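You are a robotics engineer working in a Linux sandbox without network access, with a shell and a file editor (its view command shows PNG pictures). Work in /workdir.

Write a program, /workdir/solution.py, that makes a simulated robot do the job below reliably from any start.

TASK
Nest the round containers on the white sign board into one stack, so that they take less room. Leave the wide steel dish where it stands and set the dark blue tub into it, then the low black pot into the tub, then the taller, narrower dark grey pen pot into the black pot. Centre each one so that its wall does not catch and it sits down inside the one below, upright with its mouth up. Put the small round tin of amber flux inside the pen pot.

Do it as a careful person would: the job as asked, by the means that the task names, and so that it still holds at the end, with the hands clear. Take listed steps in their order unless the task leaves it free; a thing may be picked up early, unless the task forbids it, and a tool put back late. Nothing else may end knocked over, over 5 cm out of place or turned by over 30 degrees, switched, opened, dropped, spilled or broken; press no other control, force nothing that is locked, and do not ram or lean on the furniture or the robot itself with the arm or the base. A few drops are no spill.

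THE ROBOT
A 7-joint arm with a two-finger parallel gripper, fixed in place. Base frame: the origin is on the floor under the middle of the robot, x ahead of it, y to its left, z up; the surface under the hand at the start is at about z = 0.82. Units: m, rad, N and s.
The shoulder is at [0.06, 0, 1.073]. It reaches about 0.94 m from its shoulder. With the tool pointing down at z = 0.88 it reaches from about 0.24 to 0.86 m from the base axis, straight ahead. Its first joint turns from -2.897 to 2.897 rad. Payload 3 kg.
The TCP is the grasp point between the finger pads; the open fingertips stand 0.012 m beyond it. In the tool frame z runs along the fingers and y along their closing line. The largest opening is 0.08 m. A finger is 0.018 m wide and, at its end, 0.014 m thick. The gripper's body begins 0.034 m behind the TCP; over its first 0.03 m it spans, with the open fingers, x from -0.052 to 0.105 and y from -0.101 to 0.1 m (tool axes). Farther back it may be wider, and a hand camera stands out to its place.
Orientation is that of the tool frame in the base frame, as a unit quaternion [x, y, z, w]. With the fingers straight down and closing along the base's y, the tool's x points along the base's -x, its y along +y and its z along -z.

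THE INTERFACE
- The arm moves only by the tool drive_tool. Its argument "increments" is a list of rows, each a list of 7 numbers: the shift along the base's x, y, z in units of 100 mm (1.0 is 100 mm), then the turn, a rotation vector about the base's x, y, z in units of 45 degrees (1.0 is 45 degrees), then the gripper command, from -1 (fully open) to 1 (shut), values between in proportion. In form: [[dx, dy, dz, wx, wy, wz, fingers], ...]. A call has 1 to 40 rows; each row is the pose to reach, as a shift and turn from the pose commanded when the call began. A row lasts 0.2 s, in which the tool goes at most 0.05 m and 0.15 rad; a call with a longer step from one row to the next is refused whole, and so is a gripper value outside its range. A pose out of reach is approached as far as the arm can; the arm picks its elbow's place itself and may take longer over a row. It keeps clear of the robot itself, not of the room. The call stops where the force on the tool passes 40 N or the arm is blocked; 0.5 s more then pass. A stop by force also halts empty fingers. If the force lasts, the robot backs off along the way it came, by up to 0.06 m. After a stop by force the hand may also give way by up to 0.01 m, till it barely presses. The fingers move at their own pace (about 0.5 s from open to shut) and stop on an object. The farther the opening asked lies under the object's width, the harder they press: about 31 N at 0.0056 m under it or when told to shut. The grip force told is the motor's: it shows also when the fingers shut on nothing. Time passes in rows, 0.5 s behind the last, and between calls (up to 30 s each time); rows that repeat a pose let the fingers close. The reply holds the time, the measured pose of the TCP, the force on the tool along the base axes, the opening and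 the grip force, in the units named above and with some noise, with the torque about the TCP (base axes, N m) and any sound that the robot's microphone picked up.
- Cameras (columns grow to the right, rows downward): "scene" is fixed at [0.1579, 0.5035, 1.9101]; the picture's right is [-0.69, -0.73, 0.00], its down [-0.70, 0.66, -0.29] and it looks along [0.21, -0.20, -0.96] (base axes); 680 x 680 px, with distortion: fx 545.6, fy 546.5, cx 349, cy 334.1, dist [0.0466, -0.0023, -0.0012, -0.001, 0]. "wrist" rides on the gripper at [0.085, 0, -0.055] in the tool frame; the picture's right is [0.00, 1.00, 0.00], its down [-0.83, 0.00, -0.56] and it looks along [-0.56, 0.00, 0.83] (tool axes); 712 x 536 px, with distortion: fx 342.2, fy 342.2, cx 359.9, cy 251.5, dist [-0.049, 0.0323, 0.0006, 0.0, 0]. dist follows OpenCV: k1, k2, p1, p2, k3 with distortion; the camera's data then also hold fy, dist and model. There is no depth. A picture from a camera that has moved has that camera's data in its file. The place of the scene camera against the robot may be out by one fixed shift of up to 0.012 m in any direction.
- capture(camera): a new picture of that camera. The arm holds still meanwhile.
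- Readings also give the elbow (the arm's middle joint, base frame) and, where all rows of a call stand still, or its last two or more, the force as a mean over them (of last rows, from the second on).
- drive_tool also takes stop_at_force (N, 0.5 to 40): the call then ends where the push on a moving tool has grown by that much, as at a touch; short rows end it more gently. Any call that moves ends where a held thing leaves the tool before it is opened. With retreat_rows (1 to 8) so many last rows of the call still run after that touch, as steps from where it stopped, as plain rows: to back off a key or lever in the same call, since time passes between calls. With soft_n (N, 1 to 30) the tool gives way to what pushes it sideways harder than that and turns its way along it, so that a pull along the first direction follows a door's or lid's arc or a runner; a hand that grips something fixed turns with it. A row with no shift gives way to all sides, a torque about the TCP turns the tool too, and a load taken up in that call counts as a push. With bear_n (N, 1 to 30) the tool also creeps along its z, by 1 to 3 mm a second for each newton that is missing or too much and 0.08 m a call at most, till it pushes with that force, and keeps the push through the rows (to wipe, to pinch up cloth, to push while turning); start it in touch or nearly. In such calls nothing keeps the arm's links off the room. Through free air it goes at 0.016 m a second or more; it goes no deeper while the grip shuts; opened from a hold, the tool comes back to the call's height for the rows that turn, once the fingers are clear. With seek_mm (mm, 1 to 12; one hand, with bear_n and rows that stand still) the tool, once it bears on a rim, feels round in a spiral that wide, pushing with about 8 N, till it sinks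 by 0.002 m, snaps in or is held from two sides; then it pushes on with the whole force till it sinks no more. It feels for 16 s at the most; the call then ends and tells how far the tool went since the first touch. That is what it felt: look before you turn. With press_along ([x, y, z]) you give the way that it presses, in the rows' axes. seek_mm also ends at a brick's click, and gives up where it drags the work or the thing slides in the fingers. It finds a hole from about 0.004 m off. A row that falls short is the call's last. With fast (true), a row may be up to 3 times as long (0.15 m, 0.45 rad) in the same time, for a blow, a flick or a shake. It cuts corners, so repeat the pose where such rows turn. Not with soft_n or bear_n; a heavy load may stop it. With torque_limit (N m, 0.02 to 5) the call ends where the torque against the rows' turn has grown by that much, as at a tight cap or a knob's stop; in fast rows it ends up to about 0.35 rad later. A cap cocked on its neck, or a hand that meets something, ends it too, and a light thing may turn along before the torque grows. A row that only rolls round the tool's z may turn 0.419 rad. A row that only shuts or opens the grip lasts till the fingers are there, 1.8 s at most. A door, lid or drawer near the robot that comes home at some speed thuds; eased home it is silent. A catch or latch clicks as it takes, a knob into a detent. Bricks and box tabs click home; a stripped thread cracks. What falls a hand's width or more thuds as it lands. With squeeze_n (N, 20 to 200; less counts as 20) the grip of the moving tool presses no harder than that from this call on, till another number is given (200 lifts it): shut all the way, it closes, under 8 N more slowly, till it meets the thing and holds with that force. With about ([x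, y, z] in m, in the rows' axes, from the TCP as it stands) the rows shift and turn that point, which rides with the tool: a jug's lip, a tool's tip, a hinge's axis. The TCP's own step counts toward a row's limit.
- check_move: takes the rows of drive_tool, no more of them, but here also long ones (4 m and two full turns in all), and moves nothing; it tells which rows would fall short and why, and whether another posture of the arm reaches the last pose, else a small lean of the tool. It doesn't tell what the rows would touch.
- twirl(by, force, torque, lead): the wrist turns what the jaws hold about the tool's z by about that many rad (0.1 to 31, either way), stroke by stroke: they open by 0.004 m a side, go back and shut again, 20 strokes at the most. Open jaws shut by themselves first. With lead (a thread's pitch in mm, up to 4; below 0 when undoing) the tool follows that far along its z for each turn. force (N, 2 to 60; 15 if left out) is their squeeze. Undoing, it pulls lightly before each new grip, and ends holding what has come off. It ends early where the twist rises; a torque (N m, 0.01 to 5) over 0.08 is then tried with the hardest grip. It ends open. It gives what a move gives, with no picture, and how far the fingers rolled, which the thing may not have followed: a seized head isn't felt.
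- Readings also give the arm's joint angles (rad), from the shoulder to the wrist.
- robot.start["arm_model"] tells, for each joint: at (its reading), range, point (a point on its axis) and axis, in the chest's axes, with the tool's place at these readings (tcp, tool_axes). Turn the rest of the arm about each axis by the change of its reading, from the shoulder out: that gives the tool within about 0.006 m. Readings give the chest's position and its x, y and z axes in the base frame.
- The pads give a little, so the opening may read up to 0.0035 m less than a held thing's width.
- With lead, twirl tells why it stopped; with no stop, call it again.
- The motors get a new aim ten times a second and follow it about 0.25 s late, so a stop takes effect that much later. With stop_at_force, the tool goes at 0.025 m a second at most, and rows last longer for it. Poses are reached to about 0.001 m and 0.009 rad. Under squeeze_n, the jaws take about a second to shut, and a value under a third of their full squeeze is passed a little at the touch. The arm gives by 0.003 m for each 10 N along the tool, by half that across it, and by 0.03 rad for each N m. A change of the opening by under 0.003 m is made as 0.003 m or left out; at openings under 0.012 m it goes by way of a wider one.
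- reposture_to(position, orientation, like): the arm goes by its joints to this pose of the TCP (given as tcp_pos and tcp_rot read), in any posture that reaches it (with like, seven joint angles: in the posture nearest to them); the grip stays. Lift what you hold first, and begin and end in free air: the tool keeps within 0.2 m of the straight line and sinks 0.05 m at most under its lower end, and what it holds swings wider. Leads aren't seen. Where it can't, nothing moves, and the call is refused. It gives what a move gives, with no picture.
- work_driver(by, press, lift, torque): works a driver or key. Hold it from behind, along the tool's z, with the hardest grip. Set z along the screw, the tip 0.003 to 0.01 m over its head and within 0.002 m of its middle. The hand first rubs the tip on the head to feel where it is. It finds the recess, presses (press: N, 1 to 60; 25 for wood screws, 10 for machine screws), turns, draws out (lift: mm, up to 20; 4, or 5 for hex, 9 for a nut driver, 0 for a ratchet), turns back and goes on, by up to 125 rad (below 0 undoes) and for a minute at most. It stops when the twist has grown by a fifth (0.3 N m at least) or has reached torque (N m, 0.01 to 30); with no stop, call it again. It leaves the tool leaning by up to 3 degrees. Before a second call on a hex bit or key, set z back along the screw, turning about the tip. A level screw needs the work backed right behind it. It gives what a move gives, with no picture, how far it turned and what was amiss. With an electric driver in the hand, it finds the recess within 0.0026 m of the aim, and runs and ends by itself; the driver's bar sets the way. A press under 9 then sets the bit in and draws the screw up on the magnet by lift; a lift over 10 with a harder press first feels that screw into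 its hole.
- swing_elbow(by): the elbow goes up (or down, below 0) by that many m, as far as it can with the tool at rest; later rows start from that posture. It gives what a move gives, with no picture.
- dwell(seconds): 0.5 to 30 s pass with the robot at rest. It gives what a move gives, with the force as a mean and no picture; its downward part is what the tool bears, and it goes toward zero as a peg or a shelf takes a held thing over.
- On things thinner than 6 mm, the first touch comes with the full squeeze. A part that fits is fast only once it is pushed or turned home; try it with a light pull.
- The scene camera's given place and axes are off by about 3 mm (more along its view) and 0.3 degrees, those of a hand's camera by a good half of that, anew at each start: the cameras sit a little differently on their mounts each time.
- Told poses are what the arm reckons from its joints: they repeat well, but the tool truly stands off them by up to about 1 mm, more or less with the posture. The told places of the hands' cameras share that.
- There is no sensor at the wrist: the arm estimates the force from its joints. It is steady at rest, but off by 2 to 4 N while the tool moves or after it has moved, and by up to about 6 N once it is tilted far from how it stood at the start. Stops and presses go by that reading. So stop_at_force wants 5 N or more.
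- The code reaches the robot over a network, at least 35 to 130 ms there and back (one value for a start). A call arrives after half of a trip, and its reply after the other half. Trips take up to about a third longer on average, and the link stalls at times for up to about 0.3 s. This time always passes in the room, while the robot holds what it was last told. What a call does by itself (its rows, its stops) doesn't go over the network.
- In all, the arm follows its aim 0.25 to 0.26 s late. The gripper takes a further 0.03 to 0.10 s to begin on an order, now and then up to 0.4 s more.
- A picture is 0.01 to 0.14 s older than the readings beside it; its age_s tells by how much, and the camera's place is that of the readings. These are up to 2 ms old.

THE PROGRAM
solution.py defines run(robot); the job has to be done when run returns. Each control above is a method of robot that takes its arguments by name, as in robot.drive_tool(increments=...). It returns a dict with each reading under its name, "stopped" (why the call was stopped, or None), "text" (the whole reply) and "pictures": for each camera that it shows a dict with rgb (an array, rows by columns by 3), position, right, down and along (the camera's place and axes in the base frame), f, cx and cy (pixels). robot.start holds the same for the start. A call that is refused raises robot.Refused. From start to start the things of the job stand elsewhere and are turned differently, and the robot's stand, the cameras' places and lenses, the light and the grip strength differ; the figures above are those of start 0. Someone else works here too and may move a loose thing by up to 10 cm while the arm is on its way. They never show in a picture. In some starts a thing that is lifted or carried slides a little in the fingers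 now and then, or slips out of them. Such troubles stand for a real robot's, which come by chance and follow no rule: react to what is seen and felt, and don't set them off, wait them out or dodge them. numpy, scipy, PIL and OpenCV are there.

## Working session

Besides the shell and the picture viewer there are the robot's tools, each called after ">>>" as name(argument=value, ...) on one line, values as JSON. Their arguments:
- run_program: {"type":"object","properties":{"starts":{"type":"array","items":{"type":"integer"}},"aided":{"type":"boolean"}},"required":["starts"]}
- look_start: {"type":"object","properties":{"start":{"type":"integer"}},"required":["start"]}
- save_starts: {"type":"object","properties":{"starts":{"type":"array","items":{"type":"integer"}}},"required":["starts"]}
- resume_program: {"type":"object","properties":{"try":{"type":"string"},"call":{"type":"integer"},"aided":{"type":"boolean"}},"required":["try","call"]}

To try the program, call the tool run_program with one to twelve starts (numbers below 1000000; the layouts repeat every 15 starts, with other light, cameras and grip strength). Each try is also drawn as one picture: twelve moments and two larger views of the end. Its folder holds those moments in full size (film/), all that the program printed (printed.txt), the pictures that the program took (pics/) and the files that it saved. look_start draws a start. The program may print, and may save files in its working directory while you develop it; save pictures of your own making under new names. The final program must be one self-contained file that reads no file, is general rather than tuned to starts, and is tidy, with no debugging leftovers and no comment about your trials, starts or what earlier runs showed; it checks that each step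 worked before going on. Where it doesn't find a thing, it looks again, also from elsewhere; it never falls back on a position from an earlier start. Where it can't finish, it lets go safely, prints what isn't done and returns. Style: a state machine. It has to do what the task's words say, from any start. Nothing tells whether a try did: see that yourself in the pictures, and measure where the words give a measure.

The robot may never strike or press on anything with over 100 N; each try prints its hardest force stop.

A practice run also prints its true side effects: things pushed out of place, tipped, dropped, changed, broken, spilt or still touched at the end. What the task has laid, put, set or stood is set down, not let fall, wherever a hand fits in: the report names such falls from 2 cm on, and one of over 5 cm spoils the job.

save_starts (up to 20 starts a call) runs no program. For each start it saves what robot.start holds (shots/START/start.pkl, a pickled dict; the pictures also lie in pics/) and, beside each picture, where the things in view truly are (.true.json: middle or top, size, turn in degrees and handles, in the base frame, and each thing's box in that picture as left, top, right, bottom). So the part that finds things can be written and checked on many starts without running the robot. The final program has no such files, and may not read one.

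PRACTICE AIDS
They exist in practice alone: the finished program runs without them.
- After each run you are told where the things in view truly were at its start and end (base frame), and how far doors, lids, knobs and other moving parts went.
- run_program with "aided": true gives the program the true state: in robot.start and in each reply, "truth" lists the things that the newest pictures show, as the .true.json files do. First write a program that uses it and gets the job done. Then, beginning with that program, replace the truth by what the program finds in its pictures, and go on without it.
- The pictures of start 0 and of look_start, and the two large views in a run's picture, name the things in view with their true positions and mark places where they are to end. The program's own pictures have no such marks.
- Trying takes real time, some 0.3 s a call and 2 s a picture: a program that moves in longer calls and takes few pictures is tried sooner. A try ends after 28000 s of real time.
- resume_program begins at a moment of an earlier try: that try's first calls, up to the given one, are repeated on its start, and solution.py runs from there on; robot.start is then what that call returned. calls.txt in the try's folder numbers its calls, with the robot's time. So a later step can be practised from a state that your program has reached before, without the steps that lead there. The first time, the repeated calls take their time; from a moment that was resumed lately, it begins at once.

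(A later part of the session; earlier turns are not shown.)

```bash
cd /workdir && ls && wc -l dev/*.py && cat dev/p1_vision.py
```

```text
dev
pics
runs
shots
solution.py
start0
   31 dev/base.py
   12 dev/cam.py
  319 dev/p1_vision.py
  189 dev/p2_motion.py
  382 dev/p3_job.py
   51 dev/p9_dev.py
    9 dev/t_cal.py
   24 dev/t_detect.py
 1017 total
"""Nest a tub, a black pot and a pen pot in a steel dish, and put a tin of flux in the pen pot.

Each thing is found by its round rim and pinched by its wall. Just before it is set down, the hand
camera measures both the held rim and the rim that is to take it.
"""
from dataclasses import dataclass, replace
from enum import Enum, auto

import cv2
import numpy as np
from scipy.optimize import least_squares
from scipy.spatial.transform import Rotation

BOARD_Z = 0.82
UP = np.array([0.0, 0.0, 1.0])
SHOULDER = np.array([0.06, 0.0, 1.073])
FINGERTIP = 0.012

# The side of a finger that faces the hand camera: its tool x, and its edges as (from the pad, tool z) twice.
FINGER_FACE = 0.009
FINGER_EDGES = ((0.009, -0.0045, 0.009, 0.0075), (0.014, -0.0045, 0.014, 0.007), (0.002, 0.0092, 0.008, 0.0092),
                (0.003, -0.0058, 0.007, -0.0058), (0.016, -0.007, 0.0235, -0.019), (0.0085, -0.007, 0.0155, -0.019))


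# ---------------------------------------------------------------- the things

@dataclass(frozen=True)
class Kind:
    """A round container. Lengths are in m, angles in rad."""
    name: str
    height: float
    radius: float              # outside, at the mouth
    foot_radius: float
    bead: tuple                # the visible rim: radius, depth under the top, half width, half height
    edges: tuple               # its outlines: (+1 outer / -1 inner, +1 brighter outward / -1 darker / 0 either)
    seat: float = 0.0          # how far its top stands over the top of the one that it is nested in
    pinch_radius: float = 0.0  # the middle of the wall where it is pinched
    pinch_depth: float = 0.0   # how far the fingertips reach down the wall
    wall_lean: float = 0.0     # the wall's outward slope there


DISH = Kind("steel dish", 0.042, 0.075, 0.066, (0.0725, 0.001, 0.001, 0.001), ((1, 0),))
TUB = Kind("blue tub", 0.047, 0.070, 0.054, (0.0675, 0.0015, 0.001, 0.0015), ((1, 0),),
           0.019, 0.066, 0.012, 0.44)
POT = Kind("black pot", 0.054, 0.050, 0.038, (0.0475, 0.001, 0.001, 0.001), ((1, 0),),
           0.011, 0.0465, 0.020, 0.25)
PEN_POT = Kind("pen pot", 0.098, 0.040, 0.040, (0.038, 0.003, 0.0018, 0.003), ((1, 1), (-1, -1)),
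               0.069, 0.038, 0.020, 0.0)
TIN = Kind("tin of flux", 0.016, 0.026, 0.026, (0.0215, 0.002, 0.0, 0.002), ((-1, -1),),
           -0.078, 0.0237, 0.0034, 0.0)
KINDS = (DISH, TUB, POT, PEN_POT, TIN)


@dataclass(frozen=True)
class Thing:
    """A container at a place: the middle of its mouth, and the way that the mouth faces."""
    kind: Kind
    top: np.ndarray
    axis: np.ndarray

    @property
    def foot(self):
        return self.top - self.axis * self.kind.height

    @property
    def tilt(self):
        return float(np.arccos(np.clip(self.axis[2], -1, 1)))

    def moved(self, rot, shift):
        return Thing(self.kind, rot @ self.top + shift, rot @ self.axis)

    def outline(self):
        """Points round the mouth and round the foot."""
        out = spokes(self.axis, 24)
        return np.vstack([self.top + out * self.kind.radius, self.foot + out * self.kind.foot_radius])


def unit(v):
    return v / np.maximum(np.linalg.norm(v, axis=-1, keepdims=True), 1e-12)


def spokes(axis, count):
    """Unit vectors spread evenly round an axis."""
    a = unit(np.cross([0.0, 1.0, 0.0] if abs(axis[1]) < 0.9 else UP, axis))
    angles = np.arange(count)[:, None] * 2 * np.pi / count
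    return np.cos(angles) * a + np.sin(angles) * np.cross(axis, a)


def turn(rotvec):
    return Rotation.from_rotvec(rotvec).as_matrix()


def lattice(*axes):
    """All combinations of the given values, one to a row."""
    return np.stack(np.meshgrid(*axes, indexing="ij"), -1).reshape(-1, len(axes))


# ---------------------------------------------------------------- pictures

class View:
    """A picture with its camera, and a mask of the pixels that are not hidden by the hand or its load."""

    def __init__(self, picture, shift=0.0):
        self.position = np.asarray(picture["position"], float) + shift
        self.axes = np.array([picture["right"], picture["down"], picture["along"]], float)
        self.focal = np.array([picture["f"], picture.get("fy", picture["f"])], float)
        self.centre = np.array([picture["cx"], picture["cy"]], float)
        self.dist = picture.get("dist", np.zeros(5))
        rgb = cv2.GaussianBlur(np.asarray(picture["rgb"], np.float32), (0, 0), 0.7)
        grey = rgb.mean(2)
        white = np.median(rgb[grey >= np.percentile(grey, 70)], axis=0)
        self.rgb = rgb / white
        self.grey = self.rgb.mean(2)
        red, blue = self.rgb[..., 0], self.rgb[..., 2]
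        self.warmth = (red - blue) / (red + blue + 0.1)
        self.free = np.ones(grey.shape, np.float32)

    def project(self, points):
        local = (points - self.position) @ self.axes.T
        flat = np.clip(local[..., :2] / np.maximum(local[..., 2:], 1e-4), -3, 3)
        x, y = flat[..., 0], flat[..., 1]
        k1, k2, p1, p2, k3 = self.dist
        r2 = x * x + y * y
        gain = 1 + r2 * (k1 + r2 * (k2 + r2 * k3))
        bent = np.stack([x * gain + 2 * p1 * x * y + p2 * (r2 + 2 * x * x),
                         y * gain + 2 * p2 * x * y + p1 * (r2 + 2 * y * y)], -1)
        return bent * self.focal + self.centre

    def hide(self, points):
        """Mask the convex body that these points span."""
        hull = cv2.convexHull(np.clip(self.project(points), -5000, 5000).astype(np.int32))
        cv2.fillConvexPoly(self.free, hull, 0)
        cv2.polylines(self.free, [hull], True, 0, 7)

    def hide_arm(self, reading):
        """Mask the arm, as a chain of thick links from the shoulder to the tool."""
        tcp = np.array(reading["tcp_pos"])
        back = -Rotation.from_quat(reading["tcp_rot"]).as_matrix()[:, 2]
        chain = [SHOULDER - 0.35 * UP, SHOULDER, np.array(reading["elbow"]), tcp + 0.25 * back, tcp + 0.08 * back]
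        ball = unit(lattice(*[np.linspace(-1, 1, 4)] * 3)) * 0.09
        for a, b in zip(chain, chain[1:]):
            self.hide(np.vstack([a + ball, b + ball]))

    def seen(self, image, points):
        """The image's values at those of the points that are in plain view."""
        pixels = self.project(points)
        return sample(image, pixels)[sample(self.free, pixels) > 0.99]


def sample(image, pixels):
    """The image's values at pixel places of any shape; zero outside the image."""
    rows = pixels.reshape(-1, pixels.shape[-2], 2).astype(np.float32)
    values = cv2.remap(image, rows, None, cv2.INTER_LINEAR)
    return values.reshape(pixels.shape[:-1] + image.shape[2:])


def slopes(image):
    return np.dstack([cv2.Sobel(image, cv2.CV_32F, 1, 0), cv2.Sobel(image, cv2.CV_32F, 0, 1)]) / 8


def likeness(view, thing):
    """Whether the colours at a ring are those of this kind of thing, standing on the white board."""
    kind, out = thing.kind, spokes(UP, 48)

    def rings(image, middle, radii):
        return view.seen(image, np.vstack([middle + out * r for r in radii]))

    mouth, wall = (kind.bead[0] * np.array(shares) for shares in ((0.2, 0.4, 0.6, 0.8), (0.78, 0.85, 0.92)))
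    inside, warmth = rings(view.grey, thing.top, mouth), rings(view.warmth, thing.top, wall)
    halo = rings(view.grey, thing.top, [kind.radius + 0.007])
    board = rings(view.grey, np.array([*thing.top[:2], BOARD_Z]), (0.095, 0.115))
    if min(len(inside), len(warmth)) < 60 or min(len(halo), len(board)) < 15:
        return False
    white = np.percentile(board, 75)
    if np.percentile(board, 60) < 0.5 or np.percentile(halo, 70) < 0.4 * white:
        return False
    shade, blue = np.median(inside) / white, np.mean(warmth < -0.1)
    if kind is TIN:
        return np.median(warmth) > 0.3 and shade > 0.2
    if kind is TUB:
        return shade < 0.5 and blue > 0.3
    if kind is POT:
        return np.percentile(inside, 85) < 0.25 * white
    if kind is DISH:
        return shade > 0.25 and np.mean(rings(view.warmth, thing.top, mouth) < -0.12) < 0.08
    floor = rings(view.grey, thing.foot, (0.01, 0.02, 0.028))
    return len(floor) > 30 and np.percentile(floor, 80) < 0.6 * white and shade > 0.1 and blue < 0.3


def ring_map(view, image, xs, ys, level, radius):
    """For each place of a grid, how well the picture's edges follow a level ring round it, from 0 to 1."""
    cell = xs[0, 1] - xs[0, 0]
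    pixels = view.project(np.dstack([xs, ys, np.full_like(xs, level)]))
    free = cv2.erode(sample(view.free, pixels), np.ones((5, 5))) > 0.99
    gx, gy = np.moveaxis(slopes(sample(image, pixels)), -1, 0)
    gain = free / (gx * gx + gy * gy + (12 * cell) ** 2)
    half = int(radius / cell) + 5
    u, v = np.meshgrid(*[np.arange(-half, half + 1, dtype=np.float32)] * 2)
    ring = np.exp(-0.5 * ((np.hypot(u, v) * cell - radius) / 0.0015) ** 2)
    ring, angle = ring / ring.sum(), 2 * np.arctan2(v, u)
    return sum(cv2.filter2D((field * gain).astype(np.float32), -1, ring * wave(angle), borderType=cv2.BORDER_CONSTANT)
               for field, wave in ((gx * gx - gy * gy, np.cos), (2 * gx * gy, np.sin)))


def detect(view, kind, level, middle, reach):
    """Upright things of a kind with their top at a level, within reach of a middle: (score, thing), best first."""
    radius, depth, half_width, _ = kind.bead
    steps = np.arange(-reach - radius, reach + radius, 0.002 if reach > 0.3 else 0.001)
    xs, ys = np.meshgrid(middle[0] + steps, middle[1] + steps)
    image = view.warmth * 2 if kind is TIN else np.log(view.grey + 0.1)
    score = ring_map(view, image, xs, ys, level - depth, radius + half_width / 2)
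    if kind is PEN_POT:
        foot = ring_map(view, image, xs, ys, level - kind.height + depth, kind.foot_radius)
        score = (score + cv2.dilate(foot, np.ones((3, 3)))) / 2
    span = np.hypot(xs - SHOULDER[0], ys - SHOULDER[1])
    peaks = (score >= cv2.dilate(score, np.ones((15, 15)))) & (score > 0.45) & (span > 0.2) & (span < 1.0)
    found = [(float(score[i, j]), Thing(kind, np.array([xs[i, j], ys[i, j], level]), UP))
             for i, j in zip(*np.nonzero(peaks))]
    return sorted((hit for hit in found if likeness(view, hit[1])), key=lambda hit: -hit[0])


def bead_outlines(view, thing, out):
    """The pixels of the rim's outlines at the given spokes, shaped (outline, spoke, 2)."""
    radius, depth, half_width, half_height = thing.kind.bead
    line = thing.top - thing.axis * depth + out * radius
    ray = line - view.position
    across, along = np.sum(ray * out, -1, keepdims=True), (ray @ thing.axis)[:, None]
    a, b = -along * half_width, across * half_height
    bulge = (out * a * half_width + thing.axis * b * half_height) / np.maximum(np.hypot(a, b), 1e-12)
    return np.array([view.project(line + side * bulge) for side, _ in thing.kind.edges])


def fit_rim(view, guess, pivot, spread):
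    """Fit a rim to the picture's edges.

    The guess may be off by a shift and by a tilt about the pivot; spread gives the usual size of
    each (x, y, z, tilt). Returns the fitted thing and the share of its outline that lies on edges.
    """
    kind, count, fine = guess.kind, 72, 5
    spread = np.array([*spread, spread[-1]], float)
    tilt_axes = spokes(guess.axis, 4)[:2]
    first_spokes = spokes(guess.axis, count * fine)

    def posed(x):
        rot = turn((x[3:] * spread[3:]) @ tilt_axes)
        thing = Thing(kind, pivot + rot @ (guess.top - pivot) + x[:3] * spread[:3], rot @ guess.axis)
        return thing, bead_outlines(view, thing, first_spokes @ rot.T)

    def middles(pixels):
        return pixels[:, fine // 2::fine].reshape(-1, 2)

    def search(x):
        """Edge strength along the outlines' normals, and how each unknown moves the outlines along them."""
        pixels = posed(x)[1]
        tangent = unit(np.roll(pixels, -1, 1) - np.roll(pixels, 1, 1))
        normal = tangent[..., ::-1] * [1, -1]
        normal *= np.sign(np.sum(normal * (pixels - pixels.mean(1, keepdims=True))))
        scan = pixels[:, :, None] + normal[:, :, None] * offsets[:, None]
        shape = (-1, fine, len(offsets))
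        profile = sample(view.warmth if kind is TIN else view.grey, scan).reshape(shape).mean(1)
        free = sample(view.free, scan).reshape(shape).min(1)
        free = cv2.erode(free, np.ones((1, 7))) > 0.99
        rise = np.gradient(cv2.GaussianBlur(profile, (9, 1), 1.2), offsets, axis=1)
        sign = np.repeat([polarity for _, polarity in kind.edges], count)[:, None]
        rise = np.where(sign == 0, np.abs(rise), np.maximum(rise * sign, 0)) * free
        faint = 0.03 if kind is TIN else 0.004 + 0.04 * cv2.blur(profile, (17, 1))
        peak = (rise > np.roll(rise, 1, 1)) & (rise >= np.roll(rise, -1, 1))
        strength = peak * rise / (rise + faint)
        origin, normal = middles(pixels), middles(normal)
        moves = np.array([np.sum((middles(posed(x + 0.1 * e)[1]) - origin) * normal, -1) * 10 for e in np.eye(5)])
        return strength.astype(np.float32), rise, origin, normal, moves

    def best_of(steps, x, blur):
        strength, _, _, _, moves = search(x)
        bell = np.exp(-0.5 * (np.arange(-12, 13) * 0.5 / blur) ** 2)
        near = np.max([np.roll(strength, k - 12, 1) * w for k, w in enumerate(bell)], axis=0)
        index = np.clip(np.rint((steps @ moves - offsets[0]) * 2).astype(int), 0, len(offsets) - 1)
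        votes = near[np.arange(len(near)), index].sum(1)
        return x + steps[np.argmax(votes - 0.15 * np.sum((x + steps) ** 2, 1))]

    offsets = np.arange(-60, 60.1, 0.5)
    x, cloud = np.zeros(5), np.random.default_rng(0).normal(size=(20000, 5))
    for size, blur in ((1.3, 2.5), (0.5, 1.6), (0.15, 1.0)):
        x = best_of(np.vstack([np.zeros(5), cloud * size]), x, blur)

    for _ in range(3):
        strength, rise, origin, normal, _ = search(x)
        weight = strength * np.exp(-0.5 * (offsets / 1.5) ** 2)
        rows, at = np.arange(len(weight)), np.clip(weight.argmax(1), 1, len(offsets) - 2)
        before, peak, after = (rise[rows, at + k] for k in (-1, 0, 1))
        place = offsets[at] + 0.25 * np.clip((after - before) / np.maximum(2 * peak - before - after, 1e-9), -1, 1)
        trust = np.where(weight[rows, at] > 0.12, strength[rows, at], 0)

        def misses(x):
            return np.sum((middles(posed(x)[1]) - origin) * normal, -1) - place

        x = least_squares(lambda x: np.r_[np.arcsinh(misses(x) / 0.4) * trust, x], x).x
    return posed(x)[0], float(np.mean((trust > 0.25) & (np.abs(misses(x)) < 1.0)))


def camera_shift(view, position, rot, opening):
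    """How far the hand camera sits off its told place (tool axes), and how clearly the fingers show it."""
    lines = [np.linspace([FINGER_FACE, side * (opening / 2 + u0), z0], [FINGER_FACE, side * (opening / 2 + u1), z1], 8)
             for side in (-1, 1) for u0, z0, u1, z1 in FINGER_EDGES]
    points, along = np.vstack(lines), np.vstack([np.gradient(line, axis=0) for line in lines])

    def pixels(local):
        return view.project(position + local @ rot.T)

    normal = unit(pixels(points + along) - pixels(points))[:, ::-1] * [1, -1]
    gradient = slopes(cv2.GaussianBlur(view.grey, (0, 0), 0.6))
    best = np.zeros(3)
    for step, count in ((0.0006, 13), (0.00025, 4), (0.00008, 4)):
        trials = best + lattice(*[np.arange(-count, count + 1) * step] * 3)
        rise = np.sum(sample(gradient, pixels(points - trials[:, None])) * normal, -1)
        rise = np.abs(rise.reshape(len(trials), len(lines), -1).mean(2))
        score = np.mean(rise / (rise + 0.02), axis=1)
        best = trials[np.argmax(score)]
    return best, float(score.max())
```

```bash
cd /workdir && cat dev/p2_motion.py dev/p9_dev.py dev/build.sh
```

```text
# ---------------------------------------------------------------- the hand and the arm

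DOWN = np.diag([-1.0, 1.0, -1.0])
BODY = lattice(np.linspace(-0.052, 0.105, 9), np.linspace(-0.101, 0.101, 11), [-0.034, -0.064, -0.11])
UPPER_ARM, FOREARM = 0.3266, 0.3928
HEADINGS = np.radians(np.arange(-90, 111, 10))


@dataclass(frozen=True)
class Pose:
    """The tool's place and axes in the base frame."""
    position: np.ndarray
    rot: np.ndarray

    def carry(self, local):
        return self.position + local @ self.rot.T

    def shifted(self, shift):
        return Pose(self.position + shift, self.rot)

    def at_height(self, z):
        return self.shifted(UP * (z - self.position[2]))

    def backed(self, distance):
        return self.shifted(-distance * self.rot[:, 2])

    def polar(self):
        """Bearing and distance from the shoulder, height, and heading, pitch and roll against that bearing."""
        bearing = bearing_of(self.position)
        angles = Rotation.from_matrix(turn(-bearing * UP) @ self.rot @ DOWN).as_euler("ZYX")
        return np.array([bearing, span_of(self.position), self.position[2], *angles])

    @staticmethod
    def from_polar(bearing, span, z, *angles):
        position = np.array([SHOULDER[0] + span * np.cos(bearing), SHOULDER[1] + span * np.sin(bearing), z])
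        return Pose(position, turn(bearing * UP) @ Rotation.from_euler("ZYX", angles).as_matrix() @ DOWN)


def bearing_of(point):
    return float(np.arctan2(point[1] - SHOULDER[1], point[0] - SHOULDER[0]))


def span_of(point):
    return float(np.linalg.norm((point - SHOULDER)[:2]))


def gap_between(a, b):
    """The level distance between two points."""
    return float(np.linalg.norm((a - b)[:2]))


def turn_onto(a, b):
    """The smallest rotation that takes one unit vector to another."""
    return turn(unit(np.cross(a, b)) * np.arccos(np.clip(a @ b, -1, 1)))


def finger(side, opening):
    """The corners of a finger, in tool axes."""
    profile = ((0, FINGERTIP), (0.014, FINGERTIP), (0.014, -0.004), (0, -0.004), (0.025, -0.019), (0.025, -0.036),
               (0.008, -0.036))
    return np.array([[x, side * (opening / 2 + u), z] for x in (-0.01, 0.01) for u, z in profile])


def clearance(points, things):
    """The least distance from these points to the board and to the things."""
    least = points[:, 2].min() - BOARD_Z
    for thing in things:
        outline = thing.outline()
        (x, y), radius = cv2.minEnclosingCircle(outline[:, :2].astype(np.float32))
        beside = np.hypot(points[:, 0] - x, points[:, 1] - y) - radius
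        above = points[:, 2] - outline[:, 2].max()
        least = min(least, np.maximum(beside, above).min())
    return float(least)


def strain(pose):
    """How awkward a pose is for the arm: near 0 when easy, infinite when out of reach."""
    tool = pose.rot[:, 2]
    ray = pose.position - SHOULDER
    wrist = ray - 0.207 * tool - 0.088 * unit(ray - tool * (ray @ tool))
    stretch = np.linalg.norm(wrist)
    if not 0.22 < stretch < 0.714:
        return np.inf
    line = wrist / stretch
    dip = np.arccos((FOREARM ** 2 + stretch ** 2 - UPPER_ARM ** 2) / (2 * FOREARM * stretch)) + 0.21
    forearm = line * np.cos(dip) - unit(UP - line * line[2]) * np.sin(dip)
    bend = np.arccos(np.clip(forearm @ tool, -1, 1))
    return (max(stretch - 0.68, 0) / 0.02) ** 2 + (max(0.32 - stretch, 0) / 0.05) ** 2 \
        + (max(0.6 - bend, 0) / 0.2) ** 2 + 0.05 * pose.polar()[3] ** 2


def awkwardness(pose, others):
    """The arm's strain, plus a price for bringing the hand's body near to anything."""
    room = clearance(pose.carry(BODY), others)
    return np.inf if room < 0.004 else strain(pose) + (max(0.03 - room, 0) / 0.012) ** 2


def pinch_pose(thing, heading, side, extra_lean=0.0):
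    """The hand astride the wall that lies to one side (along the tool's y) of the thing's middle."""
    kind = thing.kind
    level = turn_onto(UP, thing.axis) @ turn(heading * UP) @ DOWN
    outward = side * level[:, 1]
    rot = turn(np.cross(thing.axis, outward) * (kind.wall_lean + extra_lean)) @ level
    return Pose(thing.top + outward * kind.pinch_radius + rot[:, 2] * (kind.pinch_depth - FINGERTIP), rot)


def look_pose(point, height):
    """A pose of the hand at this height from which its camera has the point in the middle of the picture."""
    span = np.clip(span_of(point), 0.31, 0.72)
    sight = np.arctan2(span_of(point) - span + 0.085, height + 0.055 - point[2])
    return Pose.from_polar(bearing_of(point), span, height, 0.0, -max(sight - 0.5, 0.0) * 1.3, 0.0)


def arc(start, goal, count):
    """Poses on a way that swings round the robot's base, starting and ending gently."""
    a, b = start.polar(), goal.polar()
    shares = np.arange(1, count + 1) / count
    return [Pose.from_polar(*(a + (b - a) * s)) for s in 0.6 * shares + 0.4 * (0.5 - 0.5 * np.cos(np.pi * shares))]


class Arm:
    """The robot's controls in terms of poses and openings."""

    def __init__(self, robot):
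        self.robot = robot
        self.reading = robot.start
        self.fingers = -1.0
        self.camera_shift = np.zeros(3)

    @property
    def pose(self):
        return Pose(np.array(self.reading["tcp_pos"], float), Rotation.from_quat(self.reading["tcp_rot"]).as_matrix())

    @property
    def opening(self):
        return self.reading["width"]

    def rows(self, poses):
        here = self.pose
        return [[*((p.position - here.position) * 10).tolist(),
                 *(Rotation.from_matrix(p.rot @ here.rot.T).as_rotvec() * 4 / np.pi).tolist(), self.fingers]
                for p in poses]

    def follow(self, poses, **options):
        """Drive through the poses; False if the robot stopped short."""
        for first in range(0, len(poses), 40):
            self.reading = self.robot.drive_tool(increments=self.rows(poses[first:first + 40]), **options)
            if self.reading["stopped"]:
                return False
        return True

    def slide(self, goal, step=0.03, **options):
        """Go in a straight line, so far each row."""
        here = self.pose
        shift, spin = goal.position - here.position, Rotation.from_matrix(goal.rot @ here.rot.T).as_rotvec()
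        count = int(max(np.linalg.norm(shift) / step, np.linalg.norm(spin) / 0.1)) + 1
        return self.follow([Pose(here.position + shift * s, turn(spin * s) @ here.rot)
                            for s in np.arange(1, count + 1) / count], **options)

    def swing(self, goal, step=0.035):
        """Go round the base, which keeps the arm clear of itself and the wrist within its range."""
        way = [self.pose] + arc(self.pose, goal, 20)
        length = max(np.linalg.norm(b.position - a.position) for a, b in zip(way, way[1:]))
        spin = max(Rotation.from_matrix(b.rot @ a.rot.T).magnitude() for a, b in zip(way, way[1:]))
        return self.follow(arc(self.pose, goal, int(20 * max(length / step, spin / 0.12)) + 1))

    def set_opening(self, opening):
        self.fingers = float(1 - opening / 0.04)

    def grip(self, opening):
        self.set_opening(opening)
        self.follow([self.pose] * 3)

    def hand_view(self, picture=None):
        """A picture from the hand camera, with the hand masked."""
        pose = self.pose
        view = View(picture or self.robot.capture(camera="wrist")["pictures"]["wrist"], pose.rot @ self.camera_shift)
        for side in (-1, 1):
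            view.hide(pose.carry(finger(side, self.opening)))
        view.hide(pose.carry(lattice([-0.03, 0.02], [-0.1, 0.1], [-0.036])))
        return view

    def scene_view(self, picture=None):
        """A picture from the scene camera, with the arm masked."""
        view = View(picture or self.robot.capture(camera="scene")["pictures"]["scene"])
        view.hide_arm(self.reading)
        return view


# ======================= practice-only logging =======================
import pickle as _pk, sys as _sys
_NM={DISH:'dish',TUB:'tub',POT:'scrap pot',PEN_POT:'pen pot',TIN:'tin of'}
_G={'truth':{}, 'fits':[], 'state':'', 'pic':None, 'npic':0, 'pics':{}, 't':0}
def _tr(kind):
    for n,t in _G['truth'].items():
        if _NM[kind] in n: return t
class _Rob:
    def __init__(s,r): s.r=r; s.start=r.start; s.Refused=r.Refused
    def __getattr__(s,n): return getattr(s.r,n)
    def capture(s,camera):
        x=s.r.capture(camera=camera)
        _G['truth']={t['name']:t for t in x.get('truth',[])}
        return x
    def drive_tool(s,**k):
        x=s.r.drive_tool(**k); _G['t']=x['time']
        q=x['joint angles']
        print('   mv n=%d %s p=%s w=%.4f F=%s q=%s %s'%(len(k['increments']),k.get('stop_at_force',''),x['tcp_pos'],x['width'],x['contact_force'],[round(a,2) for a in q],('STOP '+x['stopped'][:90]) if x['stopped'] else ''))
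        extra=[l for l in x['text'].split('\n') if l.split(':')[0] not in ('time','tcp_pos','tcp_rot','contact_force','mean force','torque','width','grip_force','joint angles','elbow','chest position','chest axes',"joints allow a turn about the tool's z of") and not l.startswith('stopped')]
        if extra: print('   TEXT',extra)
        return x
_fit=fit_rim
_vinit=View.__init__
def _vi(s,picture,shift=0.0):
    _vinit(s,picture,shift); s.pic=picture; s.shift=shift
View.__init__=_vi
def fit_rim(view,guess,pivot,spread):
    th,sup=_fit(view,guess,pivot,spread)
    t=_tr(guess.kind); mid=(th.top+th.foot)/2
    e='' if t is None else 'err=%s ttilt=%s'%(np.round((mid-t['centre'])*1000,1),t['tilt'])
    print('  FIT#%d %s %s sup=%.2f top=%s tilt=%.1f d=%s %s'%(len(_G['fits']),_G['state'],guess.kind.name,sup,np.round(th.top,4),np.degrees(th.tilt),np.round((th.top-guess.top)*1000,1),e))
    key=id(view.pic['rgb'])
    if key not in _G['pics']: _G['pics'][key]=view.pic
    _G['fits'].append(dict(pic=view.pic,shift=view.shift,free=np.packbits(view.free>0.5),state=_G['state'],kind=guess.kind.name,guess=(guess.top,guess.axis),pivot=pivot,spread=spread,res=(th.top,th.axis,sup),truth=t,reading={k:_G['job'].arm.reading[k] for k in('tcp_pos','tcp_rot','width')}))
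    return th,sup
def _wrap(name):
    f=getattr(Job,name)
    def g(s):
        _G['state']=name; print('STATE',name,KINDS[min(len(s.stack),4)].name,'t=%.0f'%_G['t'])
        r=f(s)
        if name=='reach' and s.grasp: print('  grasp',np.round(s.grasp,2),'shift',np.round(s.arm.camera_shift*1000,1))
        return r
    setattr(Job,name,g)
for _s in State:
    if hasattr(Job,_s.name.lower()): _wrap(_s.name.lower())
def run(robot):
    j=Job(_Rob(robot)); _G['job']=j
    try: j.run()
    finally: _pk.dump(_G['fits'],open('fits.pkl','wb'))
#!/bin/bash
cd /workdir
cat dev/p1_vision.py dev/p2_motion.py dev/p3_job.py > solution.py
[ "$1" = final ] || cat dev/p9_dev.py >> solution.py
python3 -m py_compile solution.py && rm -rf __pycache__ && echo built
```

```bash
cd /workdir && cat dev/p3_job.py
```

```text
# ---------------------------------------------------------------- the job

class State(Enum):
    SURVEY = auto()
    SIGHT_DISH = auto()
    SIGHT = auto()
    REACH = auto()
    PINCH = auto()
    LIFT = auto()
    CARRY = auto()
    ALIGN = auto()
    LOWER = auto()
    RELEASE = auto()
    CHECK = auto()
    PUT_BACK = auto()
    RECOVER = auto()
    GIVE_UP = auto()
    PARK = auto()
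    END = auto()


ASTRIDE, LET_GO, WIDE = 0.022, 0.0125, 0.08   # openings of the fingers
TIN_LEAN = 0.33                               # with the hand leaning so, tin and fingers pass the pen pot's mouth
PEN_POT_BORE = 0.036
MAX_TRIES = 8


class Job:
    """The state machine. Each state is a method that returns the next state."""

    def __init__(self, robot):
        self.robot = robot
        self.arm = Arm(robot)
        self.seen = {}         # kind -> the thing where it was last seen
        self.stack = [DISH]    # what is nested so far, from the bottom up
        self.tries = 0
        self.grasp = None      # heading, side and extra lean of the pinch
        self.load = None       # the held thing, in tool axes
        self.origin = None     # where the held thing stood
        self.heading = None    # of the hand, for setting the held thing down
        self.shifts = []       # measurements of the hand camera's offset
        self.trouble = None

    def run(self):
        state = State.SURVEY
        while state is not State.END:
            try:
                state = getattr(self, state.name.lower())()
            except self.robot.Refused as refusal:
                self.trouble = f"a move was refused ({refusal})"
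                state = State.END if state in (State.GIVE_UP, State.PARK) else State.GIVE_UP
        left = [kind.name for kind in KINDS if kind not in self.stack]
        if left or self.trouble:
            print(f"Not done: {self.trouble}. Still to be nested: {', '.join(left) or 'nothing'}.")
        else:
            print("Done: the tub, the black pot and the pen pot are nested in the dish, with the tin inside.")

    def fail(self, trouble):
        self.trouble = trouble
        return State.GIVE_UP

    # ------------------------------------------------------------ what is where

    @property
    def kind(self):
        """The kind that is next to go on the stack."""
        return KINDS[len(self.stack)]

    @property
    def base(self):
        return self.seen[self.stack[-1]]

    def others(self, *kinds):
        return [thing for kind, thing in self.seen.items() if kind not in kinds]

    def standing(self):
        return self.others(self.load.kind) if self.load else self.others()

    def held(self, pose=None):
        pose = pose or self.arm.pose
        return self.load.moved(pose.rot, pose.position)

    def holding(self):
        return 0.0012 < self.arm.opening < 0.012

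    def spot(self, view, kind):
        """The likeliest thing of a kind that stands free on the board in this view, or None."""
        larger = [self.seen[k] for k in KINDS[:KINDS.index(kind)] if k in self.seen]
        for _, thing in detect(view, kind, BOARD_Z + kind.height, (0.3, 0.15), 0.8):
            if all(gap_between(thing.top, other.top) > other.kind.radius for other in larger):
                return thing
        return None

    def glance(self, kinds, picture=None):
        """Note where the scene camera shows these kinds; returns those that it shows."""
        view, shown = self.arm.scene_view(picture), []
        for kind in kinds:
            thing = self.spot(view, kind)
            if thing:
                shown.append(kind)
                if kind not in self.seen or gap_between(thing.top, self.seen[kind].top) > 0.025:
                    self.seen[kind] = thing
        return shown

    def search(self, kinds):
        """Look for these kinds with both cameras, from one place after another; returns those still missing."""
        missing = [kind for kind in kinds if kind not in self.glance([kind])]
        here = bearing_of(self.arm.pose.position)
        for bearing in sorted((-0.6, 0.1, 0.8, 1.5), key=lambda b: abs(b - here)):
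            if not missing:
                break
            self.travel(Pose.from_polar(bearing, 0.42, 1.2, 0.0, 0.0, 0.0))
            view = self.arm.hand_view()
            for kind in list(missing):
                thing = self.spot(view, kind)
                if thing:
                    self.seen[kind] = thing
                    missing.remove(kind)
            if missing:
                shown = self.glance(missing)
                missing = [kind for kind in missing if kind not in shown]
        return missing

    def look_at(self, point):
        """Bring the open, empty hand over a point and take a picture, which also serves to place the camera."""
        self.arm.set_opening(WIDE)
        pose = look_pose(point, max(point[2] + 0.09, BOARD_Z + 0.13))
        while clearance(pose.carry(BODY), self.others()) < 0.07 and pose.position[2] < 1.2:
            pose = look_pose(point, pose.position[2] + 0.01)
        self.travel(pose)
        picture = self.robot.capture(camera="wrist")["pictures"]["wrist"]
        self.place_camera(picture)
        return self.arm.hand_view(picture)

    def place_camera(self, picture):
        pose = self.arm.pose
        shift, clarity = camera_shift(View(picture), pose.position, pose.rot, self.arm.opening)
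        if clarity > 0.55:
            self.shifts.append(shift)
            self.arm.camera_shift = np.median(self.shifts, axis=0)

    def sight_closely(self, kind):
        """Measure a thing that stands on the board from nearby; False if it isn't about where it was seen."""
        for _ in range(3):
            expected = self.seen[kind]
            view = self.look_at(expected.top)
            hits = detect(view, kind, BOARD_Z + kind.height, expected.top, 0.14)
            if not hits:
                return False
            thing, support = fit_rim(view, hits[0][1], hits[0][1].top, (0.002, 0.002, 0.002, 0.015))
            self.seen[kind] = thing
            if support > 0.5 and gap_between(thing.top, expected.top) < 0.03:
                return True
        return False

    def measure_load(self, view):
        """Fit the held thing in the picture and mask it there; False if it doesn't show in the fingers."""
        pose = self.arm.pose
        for spread in ((0.001, 0.001, 0.002, 0.05), (0.003, 0.003, 0.004, 0.15)):
            thing, support = fit_rim(view, self.held(), pose.position, spread)
            if support > 0.5:
                self.load = thing.moved(pose.rot.T, -pose.rot.T @ pose.position)
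                view.hide(thing.outline())
                return True
        return False

    # ------------------------------------------------------------ moving about

    def travel(self, goal):
        """Rise no more than is needed to clear all things, swing over, and come down at the goal."""
        start = self.arm.pose
        points = np.vstack([BODY, finger(-1, self.arm.opening), finger(1, self.arm.opening)]
                           + ([self.load.outline()] if self.load else []))
        margin = 0.018 if self.load else 0.04
        for height in np.arange(min(start.position[2], goal.position[2]), 1.2, 0.01):
            a, b = (p.at_height(max(height, p.position[2])) for p in (start, goal))
            if all(clearance(p.carry(points), self.standing()) > margin for p in [a] + arc(a, b, 24)):
                break
        else:
            a, b = (p.at_height(max(1.2, p.position[2])) for p in (start, goal))
        return ((a.position[2] - start.position[2] < 0.002 or self.arm.slide(a)) and self.arm.swing(b)
                and (b.position[2] - goal.position[2] < 0.002 or self.arm.slide(goal, 0.02)))

    def setting_pose(self, heading, target):
        """The pose that holds the load upright with the middle of its mouth at the target; a tin leans."""
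        rot = turn(heading * UP) @ DOWN
        rot = turn_onto(rot @ self.load.axis, UP) @ rot
        return Pose(target - rot @ self.load.top, rot)

    def nesting_pose(self, heading):
        """The pose that has the load seated in the top of the stack, or a tin as deep in it as the hand goes."""
        base = self.base
        if self.load.kind is not TIN:
            return self.setting_pose(heading, base.top + UP * self.load.kind.seat)
        level = turn(heading * UP) @ DOWN
        rot = turn(np.cross(UP, level[:, 1]) * TIN_LEAN * np.sign(self.load.top[1])) @ level
        points = np.vstack([self.load.outline(), finger(-1, 0.008), finger(1, 0.008)]) @ rot.T
        middle, _ = cv2.minEnclosingCircle(points[:, :2].astype(np.float32))
        return Pose(base.top - [*middle, 0.0205], rot)

    def hover_pose(self, heading):
        pose = self.nesting_pose(heading)
        lowest = self.held(pose).outline()[:, 2].min()
        return pose.shifted(UP * (self.base.top[2] + 0.02 - lowest))

    # ------------------------------------------------------------ the states

    def survey(self):
        pictures = self.robot.start["pictures"]
        self.place_camera(pictures["wrist"])
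        shown = self.glance(KINDS, pictures["scene"])
        missing = self.search([kind for kind in KINDS if kind not in shown])
        if DISH in missing:
            return self.fail("the steel dish wasn't found")
        return State.SIGHT_DISH

    def sight_dish(self):
        for _ in range(3):
            if self.sight_closely(DISH):
                return State.SIGHT
            self.search([DISH])
        return self.fail("the steel dish couldn't be measured")

    def sight(self):
        self.tries += 1
        if self.tries > MAX_TRIES:
            return self.fail(f"the {self.kind.name} couldn't be nested in {MAX_TRIES} tries")
        self.glance(KINDS[len(self.stack):])
        if self.kind in self.seen and self.sight_closely(self.kind):
            return State.REACH
        self.seen.pop(self.kind, None)
        if self.search([self.kind]):
            return self.fail(f"the {self.kind.name} wasn't found standing on the board")
        return State.SIGHT

    def reach(self):
        """Choose the easiest pinch, go just over it, and make sure that the thing is still there."""
        kind, thing = self.kind, replace(self.seen[self.kind], axis=UP)
        others = self.others(kind)

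        def cost(grasp):
            pose = pinch_pose(thing, *grasp)
            room = clearance(pose.carry(finger(grasp[1], ASTRIDE)) + UP * 0.02, others)
            return awkwardness(pose, others) + strain(pose.backed(0.035)) / 2 + (grasp[2] / 0.12) ** 2 \
                + (room < 0.008) * 20

        self.grasp = min(((bearing_of(thing.top) + heading, side, extra) for heading in HEADINGS
                          for side in (-1, 1) for extra in np.arange(0, 0.45, 0.06)), key=cost)
        if cost(self.grasp) == np.inf:
            return self.fail(f"the {kind.name} is out of reach")
        self.arm.set_opening(ASTRIDE)
        above = pinch_pose(thing, *self.grasp).backed(kind.pinch_depth + 0.012)
        if not (self.travel(above.backed(0.03)) and self.arm.slide(above, 0.015)):
            return State.RECOVER
        thing, support = fit_rim(self.arm.hand_view(), thing, thing.top, (0.0015, 0.0015, 0.001, 0.015))
        if support < 0.45 or gap_between(thing.top, self.seen[kind].top) > 0.004:
            return State.RECOVER
        self.seen[kind] = thing
        return State.PINCH

    def pinch(self):
        kind, thing = self.kind, replace(self.seen[self.kind], axis=UP)
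        heading, side, extra = self.grasp
        pose = pinch_pose(thing, heading, side, extra)
        self.arm.slide(pose.backed(kind.pinch_depth + 0.004), 0.01)
        if kind is TIN:
            self.arm.slide(pose.backed(-0.004 - 0.01 * extra), 0.0015, stop_at_force=5)
            if abs(self.arm.pose.position[2] - pose.position[2]) > 0.0032 + 0.01 * extra:
                return State.RECOVER
            self.arm.slide(self.arm.pose.backed(0.0004 + ASTRIDE / 2 * np.tan(extra)))
        elif not self.arm.slide(pose, 0.005, stop_at_force=8):
            return State.RECOVER
        self.arm.grip(0.0)
        if not self.holding():
            return State.RECOVER
        square = pinch_pose(thing, heading, side)
        self.load, self.origin = thing.moved(square.rot.T, -square.rot.T @ square.position), thing
        return State.LIFT

    def lift(self):
        self.arm.slide(self.arm.pose.shifted(UP * 0.025), 0.008)
        if not self.holding():
            return State.RECOVER
        return State.CARRY if self.measure_load(self.arm.hand_view()) else State.PUT_BACK

    def carry(self):
        others = self.others(self.kind, *self.stack)

        def cost(heading):
            return awkwardness(self.nesting_pose(heading), others) + strain(self.hover_pose(heading)) \
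                + 0.05 * (heading - bearing_of(self.base.top) - self.arm.pose.polar()[3]) ** 2

        self.heading = min(bearing_of(self.base.top) + HEADINGS, key=cost)
        if cost(self.heading) == np.inf:
            return State.PUT_BACK
        arrived = self.travel(self.hover_pose(self.heading))
        if not self.holding():
            return State.RECOVER
        return State.ALIGN if arrived else State.PUT_BACK

    def align(self):
        """Measure the load and the rim under it in one picture, and centre the one over the other."""
        for _ in range(5):
            view = self.arm.hand_view()
            if not self.holding():
                return State.RECOVER
            if not self.measure_load(view):
                return State.PUT_BACK
            base, support = fit_rim(view, self.base, self.base.top, (0.001, 0.001, 0.0005, 0.005))
            if support < 0.2:
                return State.PUT_BACK
            self.seen[base.kind] = base
            here, goal = self.arm.pose, self.hover_pose(self.heading)
            off = np.linalg.norm((self.held(goal).outline() - self.held(here).outline())[:, :2], axis=1).max()
            self.arm.slide(goal, 0.01)
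            if off < 0.003:
                return State.LOWER
        return State.PUT_BACK

    def lower(self):
        seat = self.nesting_pose(self.heading)
        if self.arm.slide(seat.shifted(UP * 0.008), 0.005, stop_at_force=6):
            self.arm.slide(seat.shifted(UP * -0.008), 0.0015, stop_at_force=8 if self.kind is PEN_POT else 5)
        if not self.holding():
            return State.RECOVER
        if self.arm.pose.position[2] - seat.position[2] < 0.007:
            return State.RELEASE
        self.arm.slide(self.hover_pose(self.heading), 0.01)
        self.tries += 1
        return State.ALIGN if self.tries <= MAX_TRIES else State.PUT_BACK

    def release(self):
        self.seen[self.kind] = self.held()
        if self.kind is TIN:
            self.arm.slide(self.arm.pose.shifted(UP * 0.001))
        self.arm.grip(LET_GO)
        self.load = None
        pose = self.arm.pose
        self.arm.slide(pose.shifted(UP * 0.05) if self.kind is TIN else pose.backed(0.04), 0.01)
        return State.CHECK

    def check(self):
        kind, base = self.kind, self.base
        seat = Thing(kind, base.top + base.axis * kind.seat, base.axis)
        view = self.look_at(base.top if kind is TIN else seat.top)
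        thing, support = fit_rim(view, seat, seat.foot, (0.004, 0.004, 0.003, 0.04))
        self.seen[kind] = thing
        self.stack.append(kind)
        self.tries = 0
        return State.PARK if kind is TIN else State.SIGHT

    def put_back(self):
        """Stand the load where it came from, so that it can be taken anew."""
        heading = bearing_of(self.origin.top) + self.arm.pose.polar()[3]
        pose = self.setting_pose(heading, self.origin.top)
        self.travel(pose.shifted(UP * 0.025))
        self.arm.slide(pose.shifted(UP * -0.01), 0.002, stop_at_force=5)
        return State.RECOVER

    def recover(self):
        self.load = None
        self.arm.grip(ASTRIDE)
        self.arm.slide(self.arm.pose.backed(0.04), 0.015)
        return State.SIGHT

    def give_up(self):
        if self.load and self.holding():
            self.put_back()
            self.recover()
        return State.PARK

    def park(self):
        self.arm.set_opening(WIDE)
        bearing, span = self.arm.pose.polar()[:2]
        self.travel(Pose.from_polar(bearing, np.clip(span, 0.4, 0.6), 1.15, 0.0, 0.0, 0.0))
        return State.END


def run(robot):
    Job(robot).run()
```

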